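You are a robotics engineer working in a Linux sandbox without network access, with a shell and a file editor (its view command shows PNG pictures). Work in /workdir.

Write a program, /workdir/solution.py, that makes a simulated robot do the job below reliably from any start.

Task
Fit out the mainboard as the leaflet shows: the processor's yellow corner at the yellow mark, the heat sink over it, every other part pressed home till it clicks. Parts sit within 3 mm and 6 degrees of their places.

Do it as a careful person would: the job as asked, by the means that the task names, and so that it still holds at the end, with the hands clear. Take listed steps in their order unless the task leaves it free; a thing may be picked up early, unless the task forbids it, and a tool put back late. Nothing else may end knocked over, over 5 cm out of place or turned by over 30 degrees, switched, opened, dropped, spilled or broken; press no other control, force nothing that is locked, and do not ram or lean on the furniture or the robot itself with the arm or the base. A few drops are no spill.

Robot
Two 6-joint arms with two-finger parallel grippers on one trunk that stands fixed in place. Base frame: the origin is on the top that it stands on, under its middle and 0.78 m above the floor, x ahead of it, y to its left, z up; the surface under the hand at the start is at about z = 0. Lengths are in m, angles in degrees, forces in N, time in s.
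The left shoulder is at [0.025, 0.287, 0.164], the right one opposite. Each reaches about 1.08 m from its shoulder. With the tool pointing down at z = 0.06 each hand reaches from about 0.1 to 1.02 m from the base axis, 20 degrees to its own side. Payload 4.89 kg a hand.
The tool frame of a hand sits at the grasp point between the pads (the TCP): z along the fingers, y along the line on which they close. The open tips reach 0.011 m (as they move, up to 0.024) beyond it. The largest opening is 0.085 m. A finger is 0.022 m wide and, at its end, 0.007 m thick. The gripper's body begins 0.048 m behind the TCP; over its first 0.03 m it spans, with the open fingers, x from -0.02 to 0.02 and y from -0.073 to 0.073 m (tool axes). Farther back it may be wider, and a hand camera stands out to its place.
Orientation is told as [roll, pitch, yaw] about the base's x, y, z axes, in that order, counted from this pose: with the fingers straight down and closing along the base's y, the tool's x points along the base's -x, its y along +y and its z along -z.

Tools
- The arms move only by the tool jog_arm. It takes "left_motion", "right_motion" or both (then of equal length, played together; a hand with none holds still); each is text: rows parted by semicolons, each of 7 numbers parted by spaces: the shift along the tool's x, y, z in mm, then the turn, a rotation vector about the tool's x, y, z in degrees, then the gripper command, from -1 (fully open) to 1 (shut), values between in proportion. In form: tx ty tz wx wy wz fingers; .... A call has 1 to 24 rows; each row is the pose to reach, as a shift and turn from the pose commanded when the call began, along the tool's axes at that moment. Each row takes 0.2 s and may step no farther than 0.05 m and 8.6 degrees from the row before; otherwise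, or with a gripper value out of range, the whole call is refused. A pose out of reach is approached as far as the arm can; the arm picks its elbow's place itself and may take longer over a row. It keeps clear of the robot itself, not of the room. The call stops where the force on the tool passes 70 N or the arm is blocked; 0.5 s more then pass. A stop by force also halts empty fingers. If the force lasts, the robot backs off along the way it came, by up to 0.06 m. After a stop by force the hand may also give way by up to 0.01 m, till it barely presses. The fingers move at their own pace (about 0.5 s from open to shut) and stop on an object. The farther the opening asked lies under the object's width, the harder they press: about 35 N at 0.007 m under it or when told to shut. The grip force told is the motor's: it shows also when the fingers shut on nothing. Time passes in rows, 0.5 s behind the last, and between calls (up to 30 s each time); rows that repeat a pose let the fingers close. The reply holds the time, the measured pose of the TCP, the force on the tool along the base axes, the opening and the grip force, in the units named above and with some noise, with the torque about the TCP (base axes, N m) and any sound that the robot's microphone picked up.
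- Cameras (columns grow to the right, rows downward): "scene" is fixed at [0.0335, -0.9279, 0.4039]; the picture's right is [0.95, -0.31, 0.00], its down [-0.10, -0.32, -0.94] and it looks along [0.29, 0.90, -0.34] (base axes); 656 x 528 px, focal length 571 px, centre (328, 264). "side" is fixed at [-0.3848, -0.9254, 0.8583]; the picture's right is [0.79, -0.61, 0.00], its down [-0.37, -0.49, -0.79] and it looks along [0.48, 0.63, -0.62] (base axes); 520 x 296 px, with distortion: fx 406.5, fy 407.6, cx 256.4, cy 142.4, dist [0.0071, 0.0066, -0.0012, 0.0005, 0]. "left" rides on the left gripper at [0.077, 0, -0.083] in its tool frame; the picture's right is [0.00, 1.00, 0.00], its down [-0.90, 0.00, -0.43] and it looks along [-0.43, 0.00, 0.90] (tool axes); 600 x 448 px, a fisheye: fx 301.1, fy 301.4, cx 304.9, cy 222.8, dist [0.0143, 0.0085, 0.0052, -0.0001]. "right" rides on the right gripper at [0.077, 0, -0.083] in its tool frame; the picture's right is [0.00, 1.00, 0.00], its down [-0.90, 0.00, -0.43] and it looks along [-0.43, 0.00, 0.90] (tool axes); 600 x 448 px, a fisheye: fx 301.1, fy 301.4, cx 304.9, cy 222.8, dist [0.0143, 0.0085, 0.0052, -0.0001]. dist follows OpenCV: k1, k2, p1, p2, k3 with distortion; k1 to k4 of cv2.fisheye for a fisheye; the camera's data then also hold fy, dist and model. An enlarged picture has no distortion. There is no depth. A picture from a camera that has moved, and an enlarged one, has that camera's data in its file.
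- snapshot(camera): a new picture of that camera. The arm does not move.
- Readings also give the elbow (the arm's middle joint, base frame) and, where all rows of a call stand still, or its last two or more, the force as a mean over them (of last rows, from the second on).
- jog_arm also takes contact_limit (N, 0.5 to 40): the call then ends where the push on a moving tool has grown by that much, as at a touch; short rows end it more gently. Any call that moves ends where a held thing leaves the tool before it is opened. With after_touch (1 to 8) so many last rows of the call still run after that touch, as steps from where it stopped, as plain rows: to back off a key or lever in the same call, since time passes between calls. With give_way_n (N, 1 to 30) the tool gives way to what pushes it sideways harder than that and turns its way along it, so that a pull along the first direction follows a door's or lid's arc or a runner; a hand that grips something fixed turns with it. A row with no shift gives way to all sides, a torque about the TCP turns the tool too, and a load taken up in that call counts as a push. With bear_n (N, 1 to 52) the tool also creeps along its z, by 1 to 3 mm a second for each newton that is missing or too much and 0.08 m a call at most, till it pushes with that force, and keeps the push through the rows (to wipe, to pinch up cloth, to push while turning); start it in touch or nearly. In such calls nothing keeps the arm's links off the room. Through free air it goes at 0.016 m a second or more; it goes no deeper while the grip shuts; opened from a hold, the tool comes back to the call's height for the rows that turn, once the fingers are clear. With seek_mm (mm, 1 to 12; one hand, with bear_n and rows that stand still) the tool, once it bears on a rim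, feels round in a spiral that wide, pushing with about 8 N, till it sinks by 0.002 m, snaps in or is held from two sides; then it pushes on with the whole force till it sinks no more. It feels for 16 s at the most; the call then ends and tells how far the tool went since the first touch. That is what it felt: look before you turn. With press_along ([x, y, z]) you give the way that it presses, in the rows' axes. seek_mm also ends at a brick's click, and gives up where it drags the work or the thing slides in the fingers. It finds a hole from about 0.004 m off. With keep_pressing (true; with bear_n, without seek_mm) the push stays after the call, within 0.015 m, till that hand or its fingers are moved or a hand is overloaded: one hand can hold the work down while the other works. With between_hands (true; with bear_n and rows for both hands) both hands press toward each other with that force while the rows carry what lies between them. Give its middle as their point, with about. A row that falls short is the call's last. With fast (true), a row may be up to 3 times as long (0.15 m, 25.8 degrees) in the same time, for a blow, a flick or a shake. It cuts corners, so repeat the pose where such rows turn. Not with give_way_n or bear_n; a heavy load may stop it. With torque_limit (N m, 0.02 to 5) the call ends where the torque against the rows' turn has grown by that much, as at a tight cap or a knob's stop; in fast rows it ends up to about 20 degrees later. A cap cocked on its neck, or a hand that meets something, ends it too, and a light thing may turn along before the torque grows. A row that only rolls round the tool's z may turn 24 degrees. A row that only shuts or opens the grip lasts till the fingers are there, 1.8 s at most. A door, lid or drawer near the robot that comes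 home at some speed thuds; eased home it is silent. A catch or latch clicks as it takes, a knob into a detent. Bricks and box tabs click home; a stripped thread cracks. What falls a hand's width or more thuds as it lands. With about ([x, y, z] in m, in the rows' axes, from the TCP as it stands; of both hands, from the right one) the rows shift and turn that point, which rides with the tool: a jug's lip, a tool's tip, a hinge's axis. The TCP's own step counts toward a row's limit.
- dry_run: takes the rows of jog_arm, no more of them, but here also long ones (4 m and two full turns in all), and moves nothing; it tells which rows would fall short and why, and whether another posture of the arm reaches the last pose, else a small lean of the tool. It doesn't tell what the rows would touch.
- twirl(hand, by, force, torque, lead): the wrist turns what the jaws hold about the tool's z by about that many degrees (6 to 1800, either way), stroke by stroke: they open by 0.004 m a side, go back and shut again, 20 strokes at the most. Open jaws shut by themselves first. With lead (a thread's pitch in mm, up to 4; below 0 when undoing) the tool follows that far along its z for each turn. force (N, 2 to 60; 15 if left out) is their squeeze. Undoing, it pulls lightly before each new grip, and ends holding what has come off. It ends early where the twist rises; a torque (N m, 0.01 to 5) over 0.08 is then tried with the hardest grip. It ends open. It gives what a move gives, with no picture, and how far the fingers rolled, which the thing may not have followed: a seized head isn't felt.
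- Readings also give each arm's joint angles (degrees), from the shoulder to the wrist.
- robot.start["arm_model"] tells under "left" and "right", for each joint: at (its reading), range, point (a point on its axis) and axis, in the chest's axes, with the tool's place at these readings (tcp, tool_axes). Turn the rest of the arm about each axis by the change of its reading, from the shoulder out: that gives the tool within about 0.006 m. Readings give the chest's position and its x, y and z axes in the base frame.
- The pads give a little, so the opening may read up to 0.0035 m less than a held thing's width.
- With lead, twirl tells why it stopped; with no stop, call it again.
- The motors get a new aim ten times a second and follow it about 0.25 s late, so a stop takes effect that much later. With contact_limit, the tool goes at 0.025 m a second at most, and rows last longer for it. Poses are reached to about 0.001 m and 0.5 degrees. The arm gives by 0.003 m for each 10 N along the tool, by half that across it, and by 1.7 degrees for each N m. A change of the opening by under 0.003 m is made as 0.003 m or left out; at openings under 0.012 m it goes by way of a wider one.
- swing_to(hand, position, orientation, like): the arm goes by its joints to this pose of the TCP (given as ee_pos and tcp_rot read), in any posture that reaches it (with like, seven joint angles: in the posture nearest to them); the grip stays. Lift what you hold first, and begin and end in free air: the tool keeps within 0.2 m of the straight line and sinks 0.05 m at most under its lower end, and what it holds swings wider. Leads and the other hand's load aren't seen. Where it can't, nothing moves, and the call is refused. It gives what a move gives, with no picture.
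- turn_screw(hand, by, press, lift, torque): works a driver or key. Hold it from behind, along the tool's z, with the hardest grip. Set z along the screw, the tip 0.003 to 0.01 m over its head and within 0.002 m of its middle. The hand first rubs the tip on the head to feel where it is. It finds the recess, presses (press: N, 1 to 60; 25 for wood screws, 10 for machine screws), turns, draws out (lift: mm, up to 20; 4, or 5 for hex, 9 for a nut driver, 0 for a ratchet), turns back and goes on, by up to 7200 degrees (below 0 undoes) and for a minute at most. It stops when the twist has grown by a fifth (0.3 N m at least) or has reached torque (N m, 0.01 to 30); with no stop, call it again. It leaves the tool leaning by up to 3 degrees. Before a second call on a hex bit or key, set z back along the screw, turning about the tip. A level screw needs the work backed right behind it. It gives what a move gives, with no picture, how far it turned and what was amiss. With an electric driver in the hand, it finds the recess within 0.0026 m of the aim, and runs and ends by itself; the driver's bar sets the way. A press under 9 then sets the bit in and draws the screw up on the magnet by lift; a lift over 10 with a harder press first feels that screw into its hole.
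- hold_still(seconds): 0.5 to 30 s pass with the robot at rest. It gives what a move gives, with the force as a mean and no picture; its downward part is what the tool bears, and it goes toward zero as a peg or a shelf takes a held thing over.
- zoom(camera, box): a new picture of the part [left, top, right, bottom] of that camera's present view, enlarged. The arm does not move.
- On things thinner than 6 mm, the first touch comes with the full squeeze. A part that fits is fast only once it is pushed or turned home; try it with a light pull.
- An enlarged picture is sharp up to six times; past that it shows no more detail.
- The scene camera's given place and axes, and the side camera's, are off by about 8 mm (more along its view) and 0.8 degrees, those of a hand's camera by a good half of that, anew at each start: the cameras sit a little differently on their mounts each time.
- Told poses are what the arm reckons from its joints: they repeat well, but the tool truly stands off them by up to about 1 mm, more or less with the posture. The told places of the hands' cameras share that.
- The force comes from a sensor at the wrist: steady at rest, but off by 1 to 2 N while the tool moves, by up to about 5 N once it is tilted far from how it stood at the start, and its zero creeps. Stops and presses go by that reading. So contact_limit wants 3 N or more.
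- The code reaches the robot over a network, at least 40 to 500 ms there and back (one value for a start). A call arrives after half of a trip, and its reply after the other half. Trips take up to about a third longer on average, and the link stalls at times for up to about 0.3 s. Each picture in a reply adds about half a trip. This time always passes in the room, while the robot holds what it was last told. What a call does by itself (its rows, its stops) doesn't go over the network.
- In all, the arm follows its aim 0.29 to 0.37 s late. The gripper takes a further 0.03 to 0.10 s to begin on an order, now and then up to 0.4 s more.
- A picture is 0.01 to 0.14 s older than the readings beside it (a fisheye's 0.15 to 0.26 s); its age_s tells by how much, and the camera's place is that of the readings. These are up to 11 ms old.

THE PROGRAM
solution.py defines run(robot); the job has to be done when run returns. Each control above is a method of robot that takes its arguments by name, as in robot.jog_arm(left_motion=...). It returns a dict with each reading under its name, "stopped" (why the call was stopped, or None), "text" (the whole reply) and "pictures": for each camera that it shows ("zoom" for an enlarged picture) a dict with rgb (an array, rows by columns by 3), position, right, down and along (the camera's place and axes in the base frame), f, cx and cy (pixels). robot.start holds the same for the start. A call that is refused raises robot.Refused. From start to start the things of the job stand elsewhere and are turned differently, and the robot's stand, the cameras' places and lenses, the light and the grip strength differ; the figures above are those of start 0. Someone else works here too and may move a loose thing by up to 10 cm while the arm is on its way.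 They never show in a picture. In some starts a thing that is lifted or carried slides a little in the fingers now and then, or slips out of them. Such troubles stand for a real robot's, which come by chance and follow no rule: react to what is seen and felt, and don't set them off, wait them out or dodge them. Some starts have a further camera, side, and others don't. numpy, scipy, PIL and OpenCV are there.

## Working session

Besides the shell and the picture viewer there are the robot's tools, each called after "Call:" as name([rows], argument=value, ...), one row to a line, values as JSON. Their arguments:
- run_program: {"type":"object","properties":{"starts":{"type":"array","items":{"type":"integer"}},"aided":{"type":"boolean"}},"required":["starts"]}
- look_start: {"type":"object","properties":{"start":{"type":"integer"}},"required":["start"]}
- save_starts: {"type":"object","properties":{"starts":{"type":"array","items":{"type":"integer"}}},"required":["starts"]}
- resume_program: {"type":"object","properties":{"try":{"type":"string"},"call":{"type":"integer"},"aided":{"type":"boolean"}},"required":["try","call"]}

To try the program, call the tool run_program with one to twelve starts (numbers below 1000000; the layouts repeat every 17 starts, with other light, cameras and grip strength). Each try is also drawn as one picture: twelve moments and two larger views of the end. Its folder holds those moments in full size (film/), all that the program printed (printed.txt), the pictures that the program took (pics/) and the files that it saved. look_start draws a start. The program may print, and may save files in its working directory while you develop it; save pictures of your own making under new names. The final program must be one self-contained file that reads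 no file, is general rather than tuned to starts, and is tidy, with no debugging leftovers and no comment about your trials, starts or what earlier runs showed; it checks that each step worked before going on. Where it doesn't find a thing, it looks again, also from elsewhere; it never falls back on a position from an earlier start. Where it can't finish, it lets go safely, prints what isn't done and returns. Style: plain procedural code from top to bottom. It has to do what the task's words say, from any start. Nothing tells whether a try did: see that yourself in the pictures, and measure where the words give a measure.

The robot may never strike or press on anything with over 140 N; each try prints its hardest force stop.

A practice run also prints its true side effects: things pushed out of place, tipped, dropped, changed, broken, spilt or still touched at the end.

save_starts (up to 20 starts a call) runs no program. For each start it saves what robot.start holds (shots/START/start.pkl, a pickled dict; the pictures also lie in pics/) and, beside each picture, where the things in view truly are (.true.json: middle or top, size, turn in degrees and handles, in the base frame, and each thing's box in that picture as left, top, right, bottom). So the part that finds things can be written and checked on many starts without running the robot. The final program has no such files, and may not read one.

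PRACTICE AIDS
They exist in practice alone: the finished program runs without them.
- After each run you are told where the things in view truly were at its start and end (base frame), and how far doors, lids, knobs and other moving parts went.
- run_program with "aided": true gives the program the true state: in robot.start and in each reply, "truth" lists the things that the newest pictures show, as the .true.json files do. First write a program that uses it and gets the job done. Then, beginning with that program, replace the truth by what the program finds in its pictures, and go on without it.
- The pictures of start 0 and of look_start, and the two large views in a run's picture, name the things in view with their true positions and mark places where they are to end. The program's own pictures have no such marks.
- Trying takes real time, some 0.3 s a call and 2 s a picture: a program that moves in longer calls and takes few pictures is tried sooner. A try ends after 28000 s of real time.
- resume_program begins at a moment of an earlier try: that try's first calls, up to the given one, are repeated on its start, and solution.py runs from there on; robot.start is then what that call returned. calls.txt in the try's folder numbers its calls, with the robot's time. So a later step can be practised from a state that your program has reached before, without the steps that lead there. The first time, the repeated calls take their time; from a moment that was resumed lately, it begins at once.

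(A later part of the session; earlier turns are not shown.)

```bash
cd /workdir && cat src/a_geom.py src/b_fit.py src/c_arm.py
```

```text
"""Fits out the mainboard as its leaflet shows.

Lengths are in mm, angles in degrees, poses are 4 x 4 matrices in the base frame.
"""
from functools import cache

import cv2
import numpy as np
from scipy.optimize import least_squares
from scipy.spatial import ConvexHull, cKDTree
from scipy.spatial.transform import Rotation

# ---------------------------------------------------------------- poses

EX, EY, EZ = np.eye(3)


def unit(v):
    v = np.asarray(v, float)
    return v / (np.linalg.norm(v, axis=-1, keepdims=True) + 1e-12)


def shift(x=0.0, y=0.0, z=0.0):
    pose = np.eye(4)
    pose[:3, 3] = x, y, z
    return pose


def turn(axis, degrees):
    pose = np.eye(4)
    pose[:3, :3] = Rotation.from_rotvec(unit(axis) * degrees, degrees=True).as_matrix()
    return pose


def frame(origin, x_axis, z_axis):
    """The pose with this z axis, and its x axis as near to the given one as can be."""
    z = unit(z_axis)
    x = unit(x_axis - z * (z @ x_axis))
    pose = shift(*origin)
    pose[:3, :3] = np.column_stack([x, np.cross(z, x), z])
    return pose


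def inverse(pose):
    back = np.eye(4)
    back[:3, :3] = pose[:3, :3].T
    back[:3, 3] = -pose[:3, :3].T @ pose[:3, 3]
    return back


def apply(pose, points):
    return np.asarray(points, float) @ pose[:3, :3].T + pose[:3, 3]


def from_step(step):
    """The pose for a shift (mm) and a rotation vector (degrees)."""
    pose = shift(*step[:3])
    pose[:3, :3] = Rotation.from_rotvec(step[3:], degrees=True).as_matrix()
    return pose


def to_step(pose):
    return np.r_[pose[:3, 3], Rotation.from_matrix(pose[:3, :3]).as_rotvec(degrees=True)]


def angle_between(a, b):
    return np.degrees(np.arccos(np.clip(unit(a) @ unit(b), -1, 1)))


def heading(v):
    return np.degrees(np.arctan2(v[1], v[0]))


def wrapped(degrees, period=360.0):
    return (degrees + period / 2) % period - period / 2


# ---------------------------------------------------------------- shapes made of convex pieces


def box(x0, x1, y0, y1, z0, z1):
    return np.array([[x, y, z] for x in (x0, x1) for y in (y0, y1) for z in (z0, z1)], float)


def block(x, y, length, width, z0, z1):
    return box(x - length / 2, x + length / 2, y - width / 2, y + width / 2, z0, z1)


def cone(r0, r1, z0, z1, x=0.0, y=0.0, sides=24):
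    a = np.arange(sides) * 2 * np.pi / sides
    return np.vstack([np.c_[x + r * np.cos(a), y + r * np.sin(a), np.full(sides, z)] for r, z in ((r0, z0), (r1, z1))])


def prism(outline, z0, z1):
    return np.array([[x, y, z] for x, y in outline for z in (z0, z1)], float)


def make_shape(pieces, spacing=1.0):
    """Lists each convex piece's planes, and points along its edges with the normals of the two faces there."""
    corners = np.vstack(pieces)
    planes, rows, first = [], [], 0
    for number, piece in enumerate(pieces):
        hull = ConvexHull(piece)
        planes.append(np.unique(hull.equations.round(5), axis=0))
        for a, neighbours in enumerate(hull.neighbors):
            for k, b in enumerate(neighbours):
                n1, n2 = hull.equations[a, :3], hull.equations[b, :3]
                if b > a and n1 @ n2 < 0.9999:
                    i, j = np.delete(hull.simplices[a], k)
                    count = max(1, round(np.linalg.norm(piece[i] - piece[j]) / spacing))
                    rows += [[first + i, first + j, (n + 0.5) / count, number, *n1, *n2] for n in range(count)]
        first += len(piece)
    rows = np.array(rows)
    ends, share = rows[:, :2].astype(int), rows[:, 2:3]
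    start, stop = corners[ends[:, 0]], corners[ends[:, 1]]
    return dict(pieces=pieces, corners=corners, planes=planes, ends=ends, share=share, piece=rows[:, 3].astype(int),
                points=start + share * (stop - start), along=unit(stop - start), n1=rows[:, 4:7], n2=rows[:, 7:10])


def entry_depth(planes, origins, rays):
    """How far along each ray it enters a convex piece; infinite where it misses."""
    slope = rays @ planes[:, :3].T
    height = origins @ planes[:, :3].T + planes[:, 3]
    t = -height / np.where(np.abs(slope) < 1e-9, 1e-9, slope)
    enter = np.where(slope < 0, t, -np.inf).max(axis=1)
    leave = np.where(slope > -1e-9, t, np.inf).min(axis=1)
    return np.where((enter < leave) & (leave > 0), enter, np.inf)


def hidden(shape, pose, points, eye):
    """Which of these points the shape hides from the eye."""
    back = inverse(pose)
    points, eye = apply(back, points), apply(back, eye)
    blocked = np.zeros(len(points), bool)
    for planes in shape["planes"]:
        blocked |= entry_depth(planes, points, eye - points) < 1
    return blocked


# ---------------------------------------------------------------- pictures and fitting shapes to them


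def project(view, points):
    q = apply(inverse(view["pose"]), points)
    flat = q[..., :2] / np.maximum(q[..., 2:], 1e-6)
    if "dist" in view:
        r = np.hypot(q[..., 0], q[..., 1])[..., None] + 1e-9
        theta = np.arctan2(r, q[..., 2:])
        flat = q[..., :2] / r * theta * np.polyval([*view["dist"][::-1], 1], theta ** 2)
    return flat * view["f"] + view["centre"]


def rays(view, pixels):
    """Directions, in the base frame, of the rays through these pixels of an enlarged picture."""
    flat = (np.asarray(pixels, float) - view["centre"]) / view["f"]
    return unit(np.concatenate([flat, np.ones(flat.shape[:-1] + (1,))], axis=-1)) @ view["pose"][:3, :3].T


def on_level(view, pixels, z):
    eye, ray = view["pose"][:3, 3], rays(view, pixels)
    return eye + ray * (z - eye[2]) / ray[..., 2:]


def in_picture(view, pixels, margin=3):
    rows, columns = view["rgb"].shape[:2]
    return (pixels >= margin).all(axis=-1) & (pixels[..., 0] < columns - margin) & (pixels[..., 1] < rows - margin)


def sample(image, pixels):
    grid = pixels.reshape(pixels.shape[0], -1, 2).astype(np.float32)
    values = cv2.remap(image, grid, None, cv2.INTER_LINEAR, borderMode=cv2.BORDER_REPLICATE)
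    return values.reshape(pixels.shape[:-1] + image.shape[2:])


def edge_image(view):
    """The picture on a scale on which edges between dark faces count too."""
    if "edges" not in view:
        view["edges"] = np.sqrt(cv2.GaussianBlur(view["rgb"].astype(np.float32), (0, 0), 0.9) + 8)
    return view["edges"]


def visible_edges(shape, pose, view):
    """Numbers of the shape's edge points that this picture shows."""
    eye = view["pose"][:3, 3]
    to_eye = unit(apply(inverse(pose), eye) - shape["points"])
    facing1, facing2 = (np.sum(shape[n] * to_eye, axis=1) for n in ("n1", "n2"))
    crease = (np.sum(shape["n1"] * shape["n2"], axis=1) < 0.8) & (facing1 > 0) & (facing2 > 0) & ("outline" not in view)
    chosen = np.flatnonzero((crease | (facing1 * facing2 < 0)) & (np.abs(np.sum(shape["along"] * to_eye, axis=1)) < 0.97))
    chosen = chosen[in_picture(view, project(view, apply(pose, shape["points"][chosen])))]
    lifted = apply(pose, shape["points"][chosen] + 0.06 * unit(shape["n1"] + shape["n2"])[chosen])
    return chosen[~(hidden(shape, pose, lifted, eye) | behind(view["covers"], lifted, eye))]


def match_edges(shape, pose, view, chosen, reach):
    """Looks across each edge point, as far as reach, for the picture's edge.

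    Gives the normal of the plane through the eye and the edge found, and how clear that edge is (0 to 1).
    """
    points = apply(pose, shape["points"][chosen])
    at = project(view, points)
    along = unit(project(view, points + 0.1 * shape["along"][chosen] @ pose[:3, :3].T) - at)
    across = np.c_[-along[:, 1], along[:, 0]]
    span = max(2.5, reach * view["f"] / np.median(np.linalg.norm(points - view["pose"][:3, 3], axis=1)))
    offsets = np.arange(-np.ceil(span) - 2, np.ceil(span) + 3)
    line = at[:, None] + offsets[:, None] * across[:, None]
    profile = sum(sample(edge_image(view), line + s * along[:, None]) for s in (-2, 0, 2)) / 3
    slope = np.linalg.norm(profile[:, 2:] - profile[:, :-2], axis=2) / 2
    before, middle, after = slope[:, :-2], slope[:, 1:-1], slope[:, 2:]
    clear = np.where((middle >= before) & (middle > after), middle ** 2 / (middle ** 2 + 0.2 ** 2), 0)
    best = np.argmax(clear * np.exp(-(offsets[2:-2] / span) ** 2), axis=1)
    before, middle, after, clear = (a[np.arange(len(best)), best] for a in (before, middle, after, clear))
    fraction = np.clip(np.nan_to_num((before - after) / (2 * (before - 2 * middle + after) - 1e-9)), -0.5, 0.5)
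    found = at + (offsets[2:-2][best] + fraction)[:, None] * across
    return unit(np.cross(rays(view, found), rays(view, found + along))), clear


def fit_edges(shape, pose, views, slack, reaches=(2.0, 1.2, 0.7, 0.5), axes=None):
    """Moves the shape till its edges lie on the pictures' edges.

    slack tells how far it may well be off: three shifts and three turns about the given axes (else its own).
    Gives the pose, and the share of its edges that the pictures bear out; those of a rare direction count for more.
    """
    axes = pose if axes is None else axes
    moved, score = np.zeros(6), 0.0
    stiffness = np.diag(1 / np.maximum(np.array(slack, float), 1e-3) ** 2)
    for reach in reaches:
        seen = []
        for view in views:
            chosen = visible_edges(shape, pose, view)
            if len(chosen) > 3:
                seen.append((chosen, *match_edges(shape, pose, view, chosen, reach),
                             np.tile(view["pose"][:3, 3], (len(chosen), 1))))
        if not seen:
            return pose, 0.0
        chosen, normals, clear, eyes = (np.concatenate(column) for column in zip(*seen))
        way = np.abs(shape["along"][chosen]).argmax(axis=1)
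        say = 1 / (np.bincount(way)[way] + 0.15 * len(way))
        say = clear * say / say.sum()
        for _ in range(5):
            points = apply(pose, shape["points"][chosen])
            miss = np.sum(normals * (points - eyes), axis=1)
            weight = say / (1 + (miss / (0.4 * reach)) ** 2) ** 2 * 300 * len(seen)
            local = normals @ axes[:3, :3]
            slopes = np.c_[local, np.radians(np.cross(apply(inverse(axes), points), local))]
            step = -np.linalg.solve(slopes.T @ (slopes * weight[:, None]) + stiffness,
                                    slopes.T @ (weight * miss) + stiffness @ moved)
            pose = axes @ from_step(step) @ inverse(axes) @ pose
            moved += step
        score = say @ np.exp(-(miss / (0.7 * reach)) ** 2)
    return pose, score


# ---------------------------------------------------------------- solids, to keep things clear of each other
# A solid is a box, rounded out by a radius, in one row: middle, three axes, half sizes, radius.


def solid(x0, x1, y0, y1, z0, z1, radius=0.0):
    low, high = np.array([x0, y0, z0], float), np.array([x1, y1, z1], float)
    return np.r_[(low + high) / 2, np.eye(3).ravel(), np.abs(high - low) / 2, radius]


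def post(x, y, length, width, top, foot=0.0):
    return solid(x - length / 2, x + length / 2, y - width / 2, y + width / 2, foot, top)


def rod(a, b, radius):
    axes = frame(a, np.array([0.6, 0.7, 0.4]), b - a)[:3, :3].T
    return np.r_[(a + b) / 2, axes.ravel(), 0, 0, np.linalg.norm(b - a) / 2, radius]


def carried(pose, solids):
    solids = np.array(solids, float).reshape(-1, 16)
    solids[:, :3] = apply(pose, solids[:, :3])
    solids[:, 3:12] = (solids[:, 3:12].reshape(-1, 3, 3) @ pose[:3, :3].T).reshape(-1, 9)
    return solids


def grown(solids, by):
    return solids + by * np.eye(16)[15]


def gap(first, second, enough=30.0):
    """The least distance between two sets of solids (rather too small than too large), up to enough."""
    reach1, reach2 = (np.einsum("nij,ni->nj", np.abs(s[:, 3:12].reshape(-1, 3, 3)), s[:, 12:15]) + s[:, 15:]
                      for s in (first, second))
    apart = second[None, :, :3] - first[:, None, :3]
    i, j = np.nonzero((np.abs(apart) - reach1[:, None] - reach2[None] < enough).all(axis=2))
    if len(i) == 0:
        return enough
    a, b, apart = first[i], second[j], apart[i, j]
    axes_a, axes_b = a[:, 3:12].reshape(-1, 3, 3), b[:, 3:12].reshape(-1, 3, 3)
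    own = np.concatenate([axes_a, axes_b], axis=1)
    lines = np.concatenate([own, np.cross(axes_a[:, :, None], axes_b[:, None]).reshape(-1, 9, 3), apart[:, None],
                            apart[:, None] - own * (own @ apart[:, :, None])], axis=1)
    lines = unit(lines + 1e-7)
    widths = np.abs(lines @ own.transpose(0, 2, 1)) @ np.c_[a[:, 12:15], b[:, 12:15]][:, :, None]
    spaces = (np.abs(lines @ apart[:, :, None]) - widths)[:, :, 0].max(axis=1) - a[:, 15] - b[:, 15]
    return min(enough, spaces.min())


def behind(solids, points, eye):
    """Which of these points the solids hide from the eye."""
    if len(solids) == 0 or len(points) == 0:
        return np.zeros(len(points), bool)
    sight = rod(eye, points.mean(axis=0), np.linalg.norm(points - points.mean(axis=0), axis=1).max())
    nearest = np.clip((solids[:, :3] - sight[:3]) @ sight[9:12], -sight[14], sight[14])[:, None] * sight[9:12] + sight[:3]
    solids = solids[np.linalg.norm(solids[:, :3] - nearest, axis=1) < np.linalg.norm(solids[:, 12:], axis=1) * 1.5 + sight[15]]
    axes, half = solids[:, 3:12].reshape(-1, 3, 3), np.maximum(solids[:, 12:15] + 0.85 * solids[:, 15:] - 0.4, 0)
    origin = np.einsum("nij,nj->ni", axes, eye - solids[:, :3])
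    way = ((points - eye) @ axes.reshape(-1, 3).T).reshape(len(points), -1, 3) + 1e-9
    middle, spread = -origin / way, half / np.abs(way)
    enter, leave = (middle - spread).max(axis=2), (middle + spread).min(axis=2)
    return ((enter < leave) & (enter > 0) & (enter < 1)).any(axis=1)


# ---------------------------------------------------------------- the arms

HANDS = ("right", "left")
OTHER = dict(left="right", right="left")
MIRROR = dict(right=np.eye(4), left=np.diag([1.0, -1, 1, 1]))
SHOULDER = np.array([60.0, -420, 164])  # of the right arm; the left one is its mirror image
UPPER_ARM, FOREARM, WRIST_OFFSET, WRIST, TOOL_LENGTH = 426.2, 392.0, 134.0, 100.0, 242.1
JOINT_RANGE = np.array([[-165, 165], [-90, 107], [12, 158], [-60, 265], [22, 158], [-173, 173]])
DOWN = turn(EY, 180)
WIDEST = 85.0


def joints_for(hand, tool):
    """The joint angles for this pose of the tool, or None where it is out of reach."""
    tool = MIRROR[hand] @ tool
    x, z = tool[:3, 0], tool[:3, 2]
    wrist = tool[:3, 3] - TOOL_LENGTH * z - SHOULDER
    radius = np.hypot(wrist[0], wrist[1])
    if radius < WRIST_OFFSET + 25:
        return None
    q1 = np.arctan2(wrist[1], wrist[0]) - np.arcsin(WRIST_OFFSET / radius)
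    out, side = np.array([np.cos(q1), np.sin(q1), 0]), np.array([-np.sin(q1), np.cos(q1), 0])
    back = unit(np.cross(side, z))
    ahead, up = (wrist + WRIST * back) @ out, (wrist + WRIST * back)[2]
    bend = (ahead ** 2 + up ** 2 - UPPER_ARM ** 2 - FOREARM ** 2) / (2 * UPPER_ARM * FOREARM)
    if abs(bend) > 1:
        return None
    q3 = np.arccos(bend)
    q2 = np.arctan2(ahead, up) - np.arctan2(FOREARM * np.sin(q3), UPPER_ARM + FOREARM * bend)
    q = np.degrees([q1, q2, q3, q2 + q3 + np.arctan2(-back[2], -back @ out), np.arccos(np.clip(side @ z, -1, 1)),
                    np.arctan2(np.cross(back, x) @ z, back @ x)])
    q[0] = wrapped(q[0])
    return q if (q > JOINT_RANGE[:, 0]).all() and (q < JOINT_RANGE[:, 1]).all() else None


def arm_at(hand, q):
    """The tool's pose at these joint angles, and the links as solids, from the shoulder outward."""
    q1, q2, q3, q4, q5, q6 = np.radians(q)
    out, side = np.array([np.cos(q1), np.sin(q1), 0]), np.array([-np.sin(q1), np.cos(q1), 0])
    elbow = SHOULDER + UPPER_ARM * (np.sin(q2) * out + np.cos(q2) * EZ)
    joint = elbow + FOREARM * (np.sin(q2 + q3) * out + np.cos(q2 + q3) * EZ)
    back = -np.cos(q4 - q2 - q3) * out - np.sin(q4 - q2 - q3) * EZ
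    wrist = joint + WRIST_OFFSET * side - WRIST * back
    z = np.cos(q5) * side + np.sin(q5) * np.cross(back, side)
    x = np.cos(q6) * back + np.sin(q6) * np.cross(z, back)
    flip = np.diag(MIRROR[hand])[:3]
    links = [(SHOULDER, SHOULDER + 160 * side, 62), (SHOULDER + 138 * side, elbow + 138 * side, 52),
             (elbow, elbow + 160 * side, 62), (elbow, joint, 45),
             (joint - 15 * side, joint + WRIST_OFFSET * side, 44), (wrist + 125 * back, wrist, 44),
             (wrist - 25 * z, wrist + 70 * z, 44)]
    return (frame(flip * (wrist + TOOL_LENGTH * z), flip * x, flip * z),
            np.array([rod(flip * a, flip * b, radius) for a, b, radius in links]))


def tip_ahead(opening):
    """How far the finger tips reach beyond the TCP."""
    return np.sqrt(57.15 ** 2 - (opening / 2 - 6) ** 2) - 33.15


@cache
def finger_solids(narrow, wide):
    """The room that the fingers take, in the tool's frame, while they go from one opening to the other."""
    inner, outer, tip, root = narrow / 2, wide / 2, tip_ahead(narrow), tip_ahead(wide) - 37
    solids = []
    for side in (-1, 1):
        solids += [solid(-half, half, side * inner, side * (outer + thick), back, front) for half, thick, back, front in
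                   ((11, 6.5, root, tip), (7.3, 13, root, tip - 5), (17, 31, root - 20, tip - 37))]
        joint, knuckle = np.array([0, side * (outer + 24), root - 10]), np.array([0, side * (52 + wide / 7), -64 - wide / 4])
        solids += [*carried(frame(joint, EX, knuckle - joint), solid(-17, 17, -10, 10, 0, np.linalg.norm(knuckle - joint) + 9))]
    return np.array(solids)


HAND_BODY = np.array([solid(-21, 21, -46, 46, -92, -48), solid(-30, 30, -34, 34, -135, -85, 10),
                      solid(-56, -35, -25, 25, -120, -82), solid(38, 92, -20, 20, -122, -84, 4)])
FOOT = np.array([rod(SHOULDER * [1, s, 0], SHOULDER * [1, s, z], radius)
                 for s in (-1, 1) for z, radius in ((0.05, 78), (1.1, 63))])

OWN_ROOM = 10.0  # how far the robot keeps from itself, at the least

# ---------------------------------------------------------------- talking to the robot

now = dict(clicks=0)  # the robot, its newest reply, the hand at work, and how many clicks have been heard
commanded = {}  # by hand: the pose last commanded, and how many readings bear it out
opening_asked = dict(left=WIDEST, right=WIDEST)
held = dict(left=None, right=None)  # a thing's name, and its pose in the tool's frame


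def tool_of(hand):
    pose = shift(*np.array(now["reply"][hand + "_ee_pos"]) * 1000)
    pose[:3, :3] = Rotation.from_euler("xyz", now["reply"][hand + "_tcp_rot"], degrees=True).as_matrix()
    return pose @ DOWN


def joints_of(hand):
    return np.delete(np.array(now["reply"][hand + "_joint angles"], float), 2)


def opening_of(hand):
    return now["reply"][hand + "_width"] * 1000


def call(control, **arguments):
    """Uses one of the robot's controls, and counts the clicks that it hears."""
    reply = getattr(now["robot"], control)(**arguments)
    now["clicks"] += any(text.startswith("heard") and "snap" in text for text in reply["text"].splitlines())
    return reply


def rows_text(hand, poses):
    """The rows for these poses. Their turns run on past half a circle without a jump."""
    rows, last = [], np.zeros(3)
    for pose in poses:
        step = to_step(inverse(aim_of(hand)) @ pose)
        last = min((step[3:], step[3:] - 360 * unit(step[3:])), key=lambda turned: np.linalg.norm(turned - last))
        rows.append([*step[:3], *last, np.clip(1 - 2 * opening_asked[hand] / WIDEST, -1, 1)])
    return {hand + "_motion": "; ".join(" ".join(f"{number:.3f}" for number in row) for row in rows)}


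def robot_agrees(hand, poses):
    """Asks the robot whether it would follow this path to its end."""
    some = [poses[n] for n in np.unique(np.linspace(0, len(poses) - 1, 24).round().astype(int))]
    try:
        return "fall short" not in call("dry_run", **rows_text(hand, some))["text"]
    except now["robot"].Refused:
        return True


def jog(hand, poses, opening=None, **options):
    """Leads the tool through these poses, a row each. Gives why it was stopped, or None.

    Rows count from the commanded pose. That isn't told, so it is reckoned along and drawn toward the readings.
    """
    if opening is not None:
        opening_asked[hand] = opening
    while poses:
        aim, readings = commanded.get(hand, (tool_of(hand), 1))
        steps = [to_step(inverse(aim) @ pose) for pose in poses[:24]]
        steps = steps[:next((n for n, step in enumerate(steps) if np.linalg.norm(step[3:]) > 160), 24)]
        now["reply"] = call("jog_arm", **rows_text(hand, poses[:len(steps)]), **options)
        aim = poses[len(steps) - 1]
        miss = to_step(inverse(aim) @ tool_of(hand))
        if now["reply"]["stopped"] or "bear_n" in options or np.abs(miss).max() > 2:
            commanded[hand] = tool_of(hand), 1
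        elif np.abs(steps).max() > 1:
            commanded[hand] = between(aim, tool_of(hand), 1 / (readings + 1)), min(readings + 1, 4)
        if now["reply"]["stopped"] or np.linalg.norm(miss[:3]) > 6 or np.linalg.norm(miss[3:]) > 3:
            return now["reply"]["stopped"] or "fell short"
        poses = poses[len(steps):]
    return None


def aim_of(hand):
    return commanded.get(hand, (tool_of(hand), 1))[0]


def between(start, goal, share):
    return start @ from_step(to_step(inverse(start) @ goal) * share)


def line(start, goal, stride=40.0):
    step = to_step(inverse(start) @ goal)
    count = int(max(np.linalg.norm(step[:3]) / stride, np.linalg.norm(step[3:]) / 7)) + 1
    return [between(start, goal, (n + 1) / count) for n in range(count)]


def slide(hand, goal, stride=20.0, **options):
    return jog(hand, line(aim_of(hand), goal, stride), **options)


def set_fingers(hand, opening):
    return jog(hand, [aim_of(hand)], opening)
```

```bash
cd /workdir && cat src/d_things.py src/e_move.py src/f_look.py
```

```text
# ---------------------------------------------------------------- what the things look like
# A part's frame has its origin in the middle of what it rests on when it is fitted, and z up.
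# The board's frame has its origin on the bench under the processor's socket, x toward the regulators' seats.

QUARTERS = [turn(EZ, 90 * n) for n in range(4)]
HALVES = QUARTERS[::2]
CORNERS = [(x, y) for x in (-1, 1) for y in (-1, 1)]


def moved(pose, pieces):
    return [apply(pose, piece) for piece in pieces]


def finned(length, width, height, count):
    return [block(0, 0, length, width, 0, 2.4)] + [block(0, y, length, 1.5, 2.4, height)
                                                   for y in np.linspace(0.75 - width / 2, width / 2 - 0.75, count)]


def plate(x, y, length, width):
    return np.vstack([block(x, y, length, width, 0, 7), block(x, y, length - 2, width - 2, 7, 8)])


def well(x, y, length, width, foot, top, wall, chamfer=1.5):
    """Four walls round a hole, with a chamfer at its mouth."""
    a, b = length / 2, width / 2
    cut = [(0, foot), (0, top), (wall - chamfer, top), (wall, top - chamfer), (wall, foot)]
    return ([np.array([[x + u, y + s * (b - v), z] for u in (-a, a) for v, z in cut]) for s in (-1, 1)]
            + [np.array([[x + s * (a - v), y + u, z] for u in (wall - b, b - wall) for v, z in cut]) for s in (-1, 1)])


def corner_guides(x, y, length, width, foot, top, leg, wall):
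    return [box(x + u * length / 2, x + u * (length / 2 - p), y + v * width / 2, y + v * (width / 2 - q), foot, top)
            for u, v in CORNERS for p, q in ((leg, wall), (wall, leg))]


def bounds(pieces):
    return [solid(*np.c_[piece.min(axis=0), piece.max(axis=0)].ravel()) for piece in pieces]


def kind(pieces, solids=None, **more):
    shape = make_shape(pieces, max(0.8, np.ptp(np.vstack(pieces), axis=0).max() / 90))
    low, high = shape["corners"].min(axis=0), shape["corners"].max(axis=0)
    return dict(shape=shape, solids=np.array(bounds(pieces) if solids is None else solids), middle=(low + high) / 2,
                size=high - low, radius=np.linalg.norm(high - low) / 2, **more)


def card_kind(tab, rear, front, top):
    pieces = [box(-0.8, 0.8, -tab / 2, tab / 2, 0, 9), box(-0.8, 0.8, rear, front, 9, top),
              box(-15, 2.6, front, front + 2, 5, top + 12)]
    return kind(pieces, bounds(pieces + [box(-12, 0, rear + 4, front, 13, top - 10)]), front=front, top=top)


MEMORY_ROWS = (-66, -88, 66, 88)
CAPACITORS = [(-57, y) for y in range(-42, 43, 12)] + [(-140, -50), (-140, 10), (-120, 20), (-120, 30)]
CELL_CLIPS = [piece for n in range(4) for piece in
              moved(shift(-129, -26) @ turn(EZ, 45 + 90 * n), [box(10.4, 13.2, -2.5, 2.5, 12, 20)])]
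SEAT_GUIDES = (corner_guides(0, 0, 44.2, 44.2, 17, 20, 10, 2.5) + corner_guides(-115, -80, 39, 39, 12, 18, 7, 2)
               + corner_guides(65, -26, 19.1, 47.1, 12, 18, 7, 2) + corner_guides(65, 26, 19.1, 47.1, 12, 18, 7, 2))
BOARD_FITTINGS = ([block(0, 0, 44.2, 44.2, 12, 16.8), block(-115, -80, 31, 30, 12, 14)]
                  + [block(65, y, 11, 38, 12, 14) for y in (-26, 26)]
                  + [block(-78, y, 6, 7, 12, 24) for y in MEMORY_ROWS]
                  + [cone(2.5, 2.5, 12, 32, 0, y, 12) for y in (-40, 40)] + [cone(8.5, 8.5, 12, 17, -129, -26)])
BOARD_WELLS = ([(40 * u, 40 * v, 10, 10, 12, 21.4, 2.65) for u, v in CORNERS] + [(-91, -46, 11.6, 11.6, 12, 19, 3.05)]
               + [(-5, y, 139.6, 7.7, 12, 21, 2.8) for y in MEMORY_ROWS]
               + [(-95, 47, 8.2, 91, 12, 22, 3), (-135, 72, 8.2, 41, 12, 22, 3)])
HOLDER_WELLS = [(19, -4, 8.2, 91, 8, 16.5, 3), (-19, 10, 8.2, 41, 8, 16.5, 3)]
RACK_WELLS = [(0, y, 139.6, 7.7, 8, 16, 2.8) for y in (-40.5, -13.5, 13.5, 40.5)]
TRAY_WELLS = [(100, y, 11.4, 11.4, 8, 17.2, 3.35) for y in (4, -32, -68, -104)] + [(100, -143.8, 12.1, 12.1, 8, 14.6, 3.27)]


def fixture_kind(pieces, wells, more_solids=()):
    return kind(pieces + [piece for row in wells for piece in well(*row)],
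                bounds(pieces) + [post(*row[:4], row[5]) for row in wells] + list(more_solids))


KINDS = {
    "processor": kind([block(0, 0, 37.5, 37.5, 0, 1.2), block(0, 0, 36.4, 29, 1.2, 4.4),
                       prism([(-17.5, 13.5), (-6, 13.5), (-17.5, 2)], 4.4, 4.5)]),
    "regulator heat sink": kind(finned(14, 42, 24, 11), [post(0, 0, 14, 42, 24)]),
    "chipset heat sink": kind(finned(34, 34, 18, 9), [post(0, 0, 34, 34, 18)]),
    "beeper": kind([cone(7, 7, 0, 11.2), cone(7, 6.2, 11.2, 12), cone(4.55, 4.55, 12, 12.05), cone(2.4, 2.4, -4.5, 0),
                    cone(1.6, 2.4, -5.5, -4.5)], [post(0, 0, 14, 14, 12), post(0, 0, 4.8, 4.8, 0, -5.5)]),
    "coin cell": kind([cone(10, 10, 0, 3.2)]),
    "memory stick": kind([block(0, 0, 133, 1.3, 0, 9), box(-66.5, -46.3, -2.6, 2.6, 9, 35.6), box(-46.3, 66.5, -2.6, 2.6, 9, 35.6)]
                         + [block(12 * n - 35.7, 0, 2.1, 4, 35.6, 35.7) for n in range(8)],
                         [post(0, 0, 133, 1.3, 9), post(0, 0, 133, 5.2, 35.6, 9)]),
    "round heat sink": kind([prism([(u * p, v * q) for u, v in CORNERS for p, q in ((48, 43), (46.5, 46.5), (43, 48))], 0, 3),
                             block(0, 0, 55.8, 55.8, 27, 30), cone(12, 12, 30, 30.1)]
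                            + corner_guides(0, 0, 55.8, 55.8, 30, 35, 12, 2.4)
                            + [cone(2.9, 2.9, 3, 3.05, x, y, 12) for x in (-40, 0, 40) for y in (-40, 40)],
                            [post(0, 0, 96, 96, 3), post(0, 0, 55.8, 55.8, 30)]
                            + bounds(corner_guides(0, 0, 55.8, 55.8, 30, 35, 12, 2.4))),
    "push pin": kind([cone(7, 7, 10, 23.2), cone(7, 6.2, 23.2, 24), cone(5.5, 7, 8, 10), cone(5.5, 5.5, 0, 8),
                      cone(2, 2, -7, 0), cone(1.1, 2, -8.5, -7)],
                     [post(0, 0, 14, 14, 24), post(0, 0, 4, 4, 0, -8.5)]),
    "fan": kind([block(0, 0, 50, 50, 0, 15), cone(23, 23, 15, 15.05), cone(9, 9, 15, 15.1)], [post(0, 0, 50, 50, 15)]),
    "blue card": card_kind(84, -68, 78.3, 58),
    "yellow card": card_kind(34, -36, 53, 54),
    "board": fixture_kind([box(-162, 92, -138, 154, 0, 8)] + BOARD_FITTINGS + SEAT_GUIDES + CELL_CLIPS
                          + [block(0, 0, 34, 34, 16.8, 17), cone(4, 4, 17, 17.1, -129, -26, 12),
                             prism([(-34, 34), (-18, 34), (-34, 18)], 12, 12.8)], BOARD_WELLS,
                          [solid(-150, 80, -114, 130, 0, 12), solid(-64, 73, 108, 132, 0, 38),
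                           solid(-66, -12, -115, -104, 0, 27), *[post(x, y, 7, 7, 22) for x, y in CAPACITORS],
                           *[post(-5, y, 140, 7, 21) for y in (-99, -77, 77, 99)],
                           *[post(x, y, 26, 26, 17) for x in (-144, 74) for y in (-109, 125)]]),
    "tray": fixture_kind([plate(45.5, -68, 155, 200)], TRAY_WELLS, [post(0, 0, 28, 28, 14.8), post(0, -58, 14, 14, 14.8)]),
    "rack": fixture_kind([plate(0, 0, 156, 112)], RACK_WELLS),
    "holder": fixture_kind([plate(0, 0, 80, 176)], HOLDER_WELLS),
    "leaflet": kind([box(0, 192, -208, 208, 0, 1.5), apply(turn(EY, 26), box(0, 1.5, -208, 208, 0, 315))],
                    [*carried(turn(EY, 25), solid(0, 16, -208, 208, 0, 325)), solid(0, 192, -208, 208, 0, 2),
                     solid(100, 192, -170, 170, 0, 200)]),
}
ROOM = np.array([solid(-150, 1200, -1500, 1200, -50, 0), solid(-45, 45, -45, 45, 0, 130),
                 solid(800, 1500, -1500, 1200, 0, 700)])
NEXT_STATION = np.array([solid(150, 800, -1500, -585, 0, 130), solid(520, 800, -1500, -640, 0, 300)])  # y from the board
LEAFLET_ZONE = carried(shift(530) @ turn(EY, 24), solid(0, 250, -350, 350, 0, 335))  # kept clear of till it is found

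things = {}  # by name: kind, pose, and whether it is fitted


def solids_of(name):
    return carried(things[name]["pose"], KINDS[things[name]["kind"]]["solids"])


def middle_of(name):
    return apply(things[name]["pose"], KINDS[things[name]["kind"]]["middle"])


def arm_solids(hand):
    tool = tool_of(hand)
    return np.vstack([arm_at(hand, joints_of(hand))[1], carried(tool, HAND_BODY), carried(tool, finger_solids(0, WIDEST))])


def in_hand(name):
    return any(load and load[0] == name for load in held.values())


def on_bench(but=()):
    """The solids of the arms' feet and of all things that aren't in a hand."""
    return np.vstack([FOOT] + [solids_of(name) for name in things if name not in but and not in_hand(name)])


def standing_about(but=()):
    """All solids that an arm has to keep clear of, apart from the arms."""
    next_station = carried(shift(y=things["board"]["pose"][1, 3] if "board" in things else 0), NEXT_STATION)
    return np.vstack([ROOM, next_station, grown(FOOT, OWN_ROOM), on_bench(but)] + [LEAFLET_ZONE] * ("leaflet" not in things))


# ---------------------------------------------------------------- getting about

LOW_THINGS = np.array([solid(-150, 1200, -1500, 1200, -50, 30)])  # where things may lie that haven't been seen
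ASIDE, BEHIND = np.array([-60, -18, 95, 77, 90]), np.array([-162, 5, 65, 70, 90])  # postures of a waiting arm


def arm_room(hand, tool, around):
    """By how much the arm keeps clear of these solids, of itself and of its joints' ends; below 0 where it doesn't."""
    q = joints_for(hand, tool)
    if q is None:
        return -99.0
    links, body = arm_at(hand, q)[1], carried(tool, HAND_BODY)
    outer = np.vstack([body, carried(tool, finger_solids(WIDEST, WIDEST)), links[4:]])
    return min(gap(body, around) - 5, gap(links[2:], around) - 12, gap(body, links[3:5]) - 5,
               gap(outer, np.vstack([links[:2], FOOT])) - OWN_ROOM, 2 * np.abs(q[:, None] - JOINT_RANGE).min() - 8)


def working_end(hand):
    """The fingers and what they hold, as solids in the tool's frame."""
    fingers = finger_solids(*sorted((opening_of(hand), max(opening_of(hand), opening_asked[hand]))))
    if held[hand]:
        return np.vstack([fingers, carried(held[hand][1], KINDS[things[held[hand][0]]["kind"]]["solids"])])
    return fingers


def sweep(hand, start, goal, straight):
    """Poses from start to goal along which the joints turn evenly: on a straight line, or round the arm's base."""
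    first, last = joints_for(hand, start), joints_for(hand, goal)
    if first is None or last is None:
        return None
    base = apply(MIRROR[hand], SHOULDER)
    a, b = start[:3, 3] - base, goal[:3, 3] - base
    poses = []
    for share in np.linspace(0, 1, 61):
        pose = arm_at(hand, first + share * (last - first))[0]
        way = a + share * (b - a)
        if not straight:
            way[:2] = (pose[:3, 3] - base)[:2]
        pose[:3, 3] = base + way
        poses.append(pose)
    return poses


def paced(poses, stride):
    """Rows along this path that start and end gently."""
    steps = [to_step(inverse(a) @ b) for a, b in zip(poses, poses[1:])]
    run = np.cumsum([0] + [max(np.linalg.norm(s[:3]) / stride, np.linalg.norm(s[3:]) / 7.5) + 1e-9 for s in steps])
    marks = np.linspace(0, run[-1], int(run[-1]) + 2)[1:-1] if run[-1] < 2 else np.linspace(0.5, run[-1] - 0.5, int(run[-1]) + 1)
    places = np.interp(marks, run, np.arange(len(poses)))
    return [between(poses[int(n)], poses[int(n) + 1], n % 1) for n in places] + [poses[-1]]


def path_is_clear(hand, poses, around):
    """The working end may begin and end close to things, but has to keep well clear of them on the way."""
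    end = working_end(hand)
    own = np.vstack([around, LOW_THINGS])
    at_ends = [gap(carried(pose, end), own) for pose in (poses[0], poses[-1])]
    least = min(0.0, *(arm_room(hand, pose, around) - 0.5 for pose in (poses[0], poses[-1])))
    joints = [joints_for(hand, pose) for pose in poses]
    if any(q is None for q in joints) or np.abs(np.diff(joints, axis=0)).max() > 25:
        return False
    for pose, q in zip(poses, joints):
        if arm_room(hand, pose, around) < least:
            return False
        need = min(12, *(room - 0.5 + 0.3 * np.linalg.norm((pose - at)[:2, 3])
                         for room, at in zip(at_ends, (poses[0], poses[-1]))))
        if gap(carried(pose, end), np.vstack([own, arm_at(hand, q)[1][:2]])) < need:
            return False
    return True


def leg(hand, start, goal, around, before=()):
    """Rows that follow those before from one pose up, across and down to another, as low as is safe; else None."""
    for height in (0, 70, 100, 140, 190, 260, 340, 420):
        if height == 0 or height > min(start[2, 3], goal[2, 3]):
            up, over = (shift(z=max(0, height - pose[2, 3])) @ pose for pose in (start, goal))
            for straight in (True, False):
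                across = sweep(hand, up, over, straight)
                poses = [start, *line(start, up), *across[1:-1], over, *line(over, goal)] if across else None
                if poses and path_is_clear(hand, [start] + paced(poses, 15), around):
                    rows = [*before, *paced(poses, 30 if held[hand] else 45)]
                    if robot_agrees(hand, rows):
                        return rows
    return None


def route(hand, goal):
    """Rows that lead the tool to the goal, if need be by way of a posture with the arm drawn in."""
    start, around = aim_of(hand), np.vstack([standing_about(), grown(arm_solids(OTHER[hand]), OWN_ROOM)])
    if arm_room(hand, goal, around) < -3:
        return None
    rows, last = leg(hand, start, goal, around), joints_for(hand, goal)
    for swing, wrist in ((10, last[5]), (last[0], last[5]), (-30, joints_of(hand)[5]), (35, 0)):
        if rows is None:
            via = arm_at(hand, [swing, -18, 103, 85, 90, wrist])[0]
            first = leg(hand, start, via, around)
            rows = first and leg(hand, via, goal, around, first)
    return rows


def is_parked(hand, posture):
    return np.abs(joints_of(hand)[:5] - posture).max() < 6


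def park(hand, posture):
    """Swings an arm out of the other one's way."""
    if not is_parked(hand, BEHIND) and not is_parked(hand, posture):
        jog(hand, route(hand, arm_at(hand, [*posture, np.clip(joints_of(hand)[5], -90, 90)])[0]) or [])


def travel(hand, goal):
    """Takes the tool to the goal through free air. Gives why it didn't get there, or None."""
    if now.get("hand") != hand:
        park(OTHER[hand], ASIDE)
        now["hand"] = hand
    rows = route(hand, goal)
    if rows is None:
        park(OTHER[hand], BEHIND)
        rows = route(hand, goal)
    return jog(hand, rows) if rows else "no way there"


def all_round(hand, but=()):
    """All that this hand has to keep clear of, when the other arm is as far out of its way as it gets."""
    return np.vstack([standing_about(but), grown(arm_at(OTHER[hand], [*BEHIND, 0])[1], OWN_ROOM)])


# ---------------------------------------------------------------- looking with a hand's camera

CAMERA = frame([77, 0, -83], EY, np.array([-0.4292, 0, 0.9033]))  # in the tool's frame, as drawn
mount = dict(left=CAMERA, right=CAMERA)  # how each camera truly sits


def zoom(hand, points):
    """An enlarged picture that takes in these points."""
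    lens, tool = now["robot"].start["pictures"][hand], tool_of(hand)
    wide = dict(pose=tool @ mount[hand], f=np.array([lens["f"], lens["fy"]]),
                centre=np.array([lens["cx"], lens["cy"]]), dist=list(lens["dist"]))
    pixels, size = project(wide, points), np.array(lens["rgb"].shape[1::-1])
    half = np.clip(np.ptp(pixels, axis=0).max() / 2, 30, size.min() / 2)
    middle = np.clip((pixels.min(axis=0) + pixels.max(axis=0)) / 2, half, size - half)
    picture = call("zoom", camera=hand, box=[float(n) for n in (*(middle - half), *(middle + half))])["pictures"]["zoom"]
    return dict(rgb=picture["rgb"], pose=wide["pose"], f=picture["f"], centre=np.array([picture["cx"], picture["cy"]]) - 0.5,
                hand=hand, tool=tool, opening=opening_of(hand), covers=[],
                arms=np.vstack([arm_at(side, joints_of(side))[1] for side in HANDS]))


def ball(centre, radius):
    return centre + radius * np.vstack([np.eye(3), -np.eye(3)])


def with_covers(view, name):
    """Notes in the view what may stand in front of this thing."""
    load = held[view["hand"]]
    own = finger_solids(view["opening"], view["opening"])
    if load and load[0] != name:
        own = np.vstack([own, carried(load[1], KINDS[things[load[0]]["kind"]]["solids"])])
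    view["covers"] = np.vstack([on_bench([name]), carried(view["tool"], own)])
    return view


def fit_thing(name, views, slack, axes, starts=(), reaches=(2.0, 1.2, 0.7, 0.5)):
    """Fits a thing to these views, from its known pose on and from these others. Gives the best pose and its score."""
    shape, views = KINDS[things[name]["kind"]]["shape"], [with_covers(view, name) for view in views]
    fits = [fit_edges(shape, start, views, slack, reaches, axes) for start in (things[name]["pose"], *starts)]
    return fits[np.argmax([score * (0.88 if number else 1) for number, (_, score) in enumerate(fits)])]


def round_about(pose, by=2.5):
    return [shift(*apply(quarter, by * EX)) @ pose for quarter in QUARTERS]


def aimed_at(centre, distance, slant, azimuth):
    """The tool's pose when its camera looks at this point from there."""
    side = turn(EZ, azimuth)
    toward = (side @ turn(EY, slant))[:3, 2]
    return frame(centre + distance * toward, -side[:3, 1], -toward) @ inverse(CAMERA)


def viewpoint(hand, points, distance, name=None, unlike=(), slants=(25, 5, 45)):
    """The nearest pose of the tool from which the camera sees these points, from another side than those given."""
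    centre, start = points.mean(axis=0), joints_of(hand)
    around, options = all_round(hand), []
    covers = on_bench([name])
    for slant in slants:
        for azimuth in range(0, 360, 20):
            tool = aimed_at(centre, distance, slant, azimuth)
            q, toward = joints_for(hand, tool), apply(tool, CAMERA[:3, 3]) - centre
            if q is not None and all(angle_between(toward, other) > 28 for other in unlike):
                options.append((np.abs(q - start).max() + 3 * abs(slant - slants[0]), tool))
    best = (np.inf, None)
    for effort, tool in sorted(options, key=lambda option: option[0]):
        if effort < best[0] and gap(carried(tool, working_end(hand)), around) > 12 and arm_room(hand, tool, around) > 14:
            eye, own = apply(tool, CAMERA[:3, 3]), arm_at(hand, joints_for(hand, tool))[1][:2]
            effort += 300 * behind(np.vstack([covers, own]), points, eye).mean()
            best = min(best, (effort, tool), key=lambda option: option[0])
    return best[1]


def look_round(hand, points, name=None, count=2, nearest=155):
    """Enlarged pictures of these points from several sides."""
    centre = points.mean(axis=0)
    radius = np.linalg.norm(points - centre, axis=1).max()
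    views, sides = [], []
    for _ in range(count + 2):
        tools = (viewpoint(hand, points, distance + radius, name, sides) for distance in nearest + np.array([0, 65, 165]))
        tool = next((tool for tool in tools if tool is not None), None)
        if tool is None or len(views) == count:
            break
        sides.append(apply(tool, CAMERA[:3, 3]) - centre)
        opening_asked[hand] = WIDEST
        if travel(hand, tool) is None:
            views.append(zoom(hand, ball(centre, 1.15 * radius + 10)))
    return views


def outline_of(name):
    """The corners of the box round a thing, drawn in a little."""
    form = KINDS[things[name]["kind"]]
    return apply(things[name]["pose"], form["middle"] + 0.45 * form["size"] * box(-1, 1, -1, 1, -1, 1))
```

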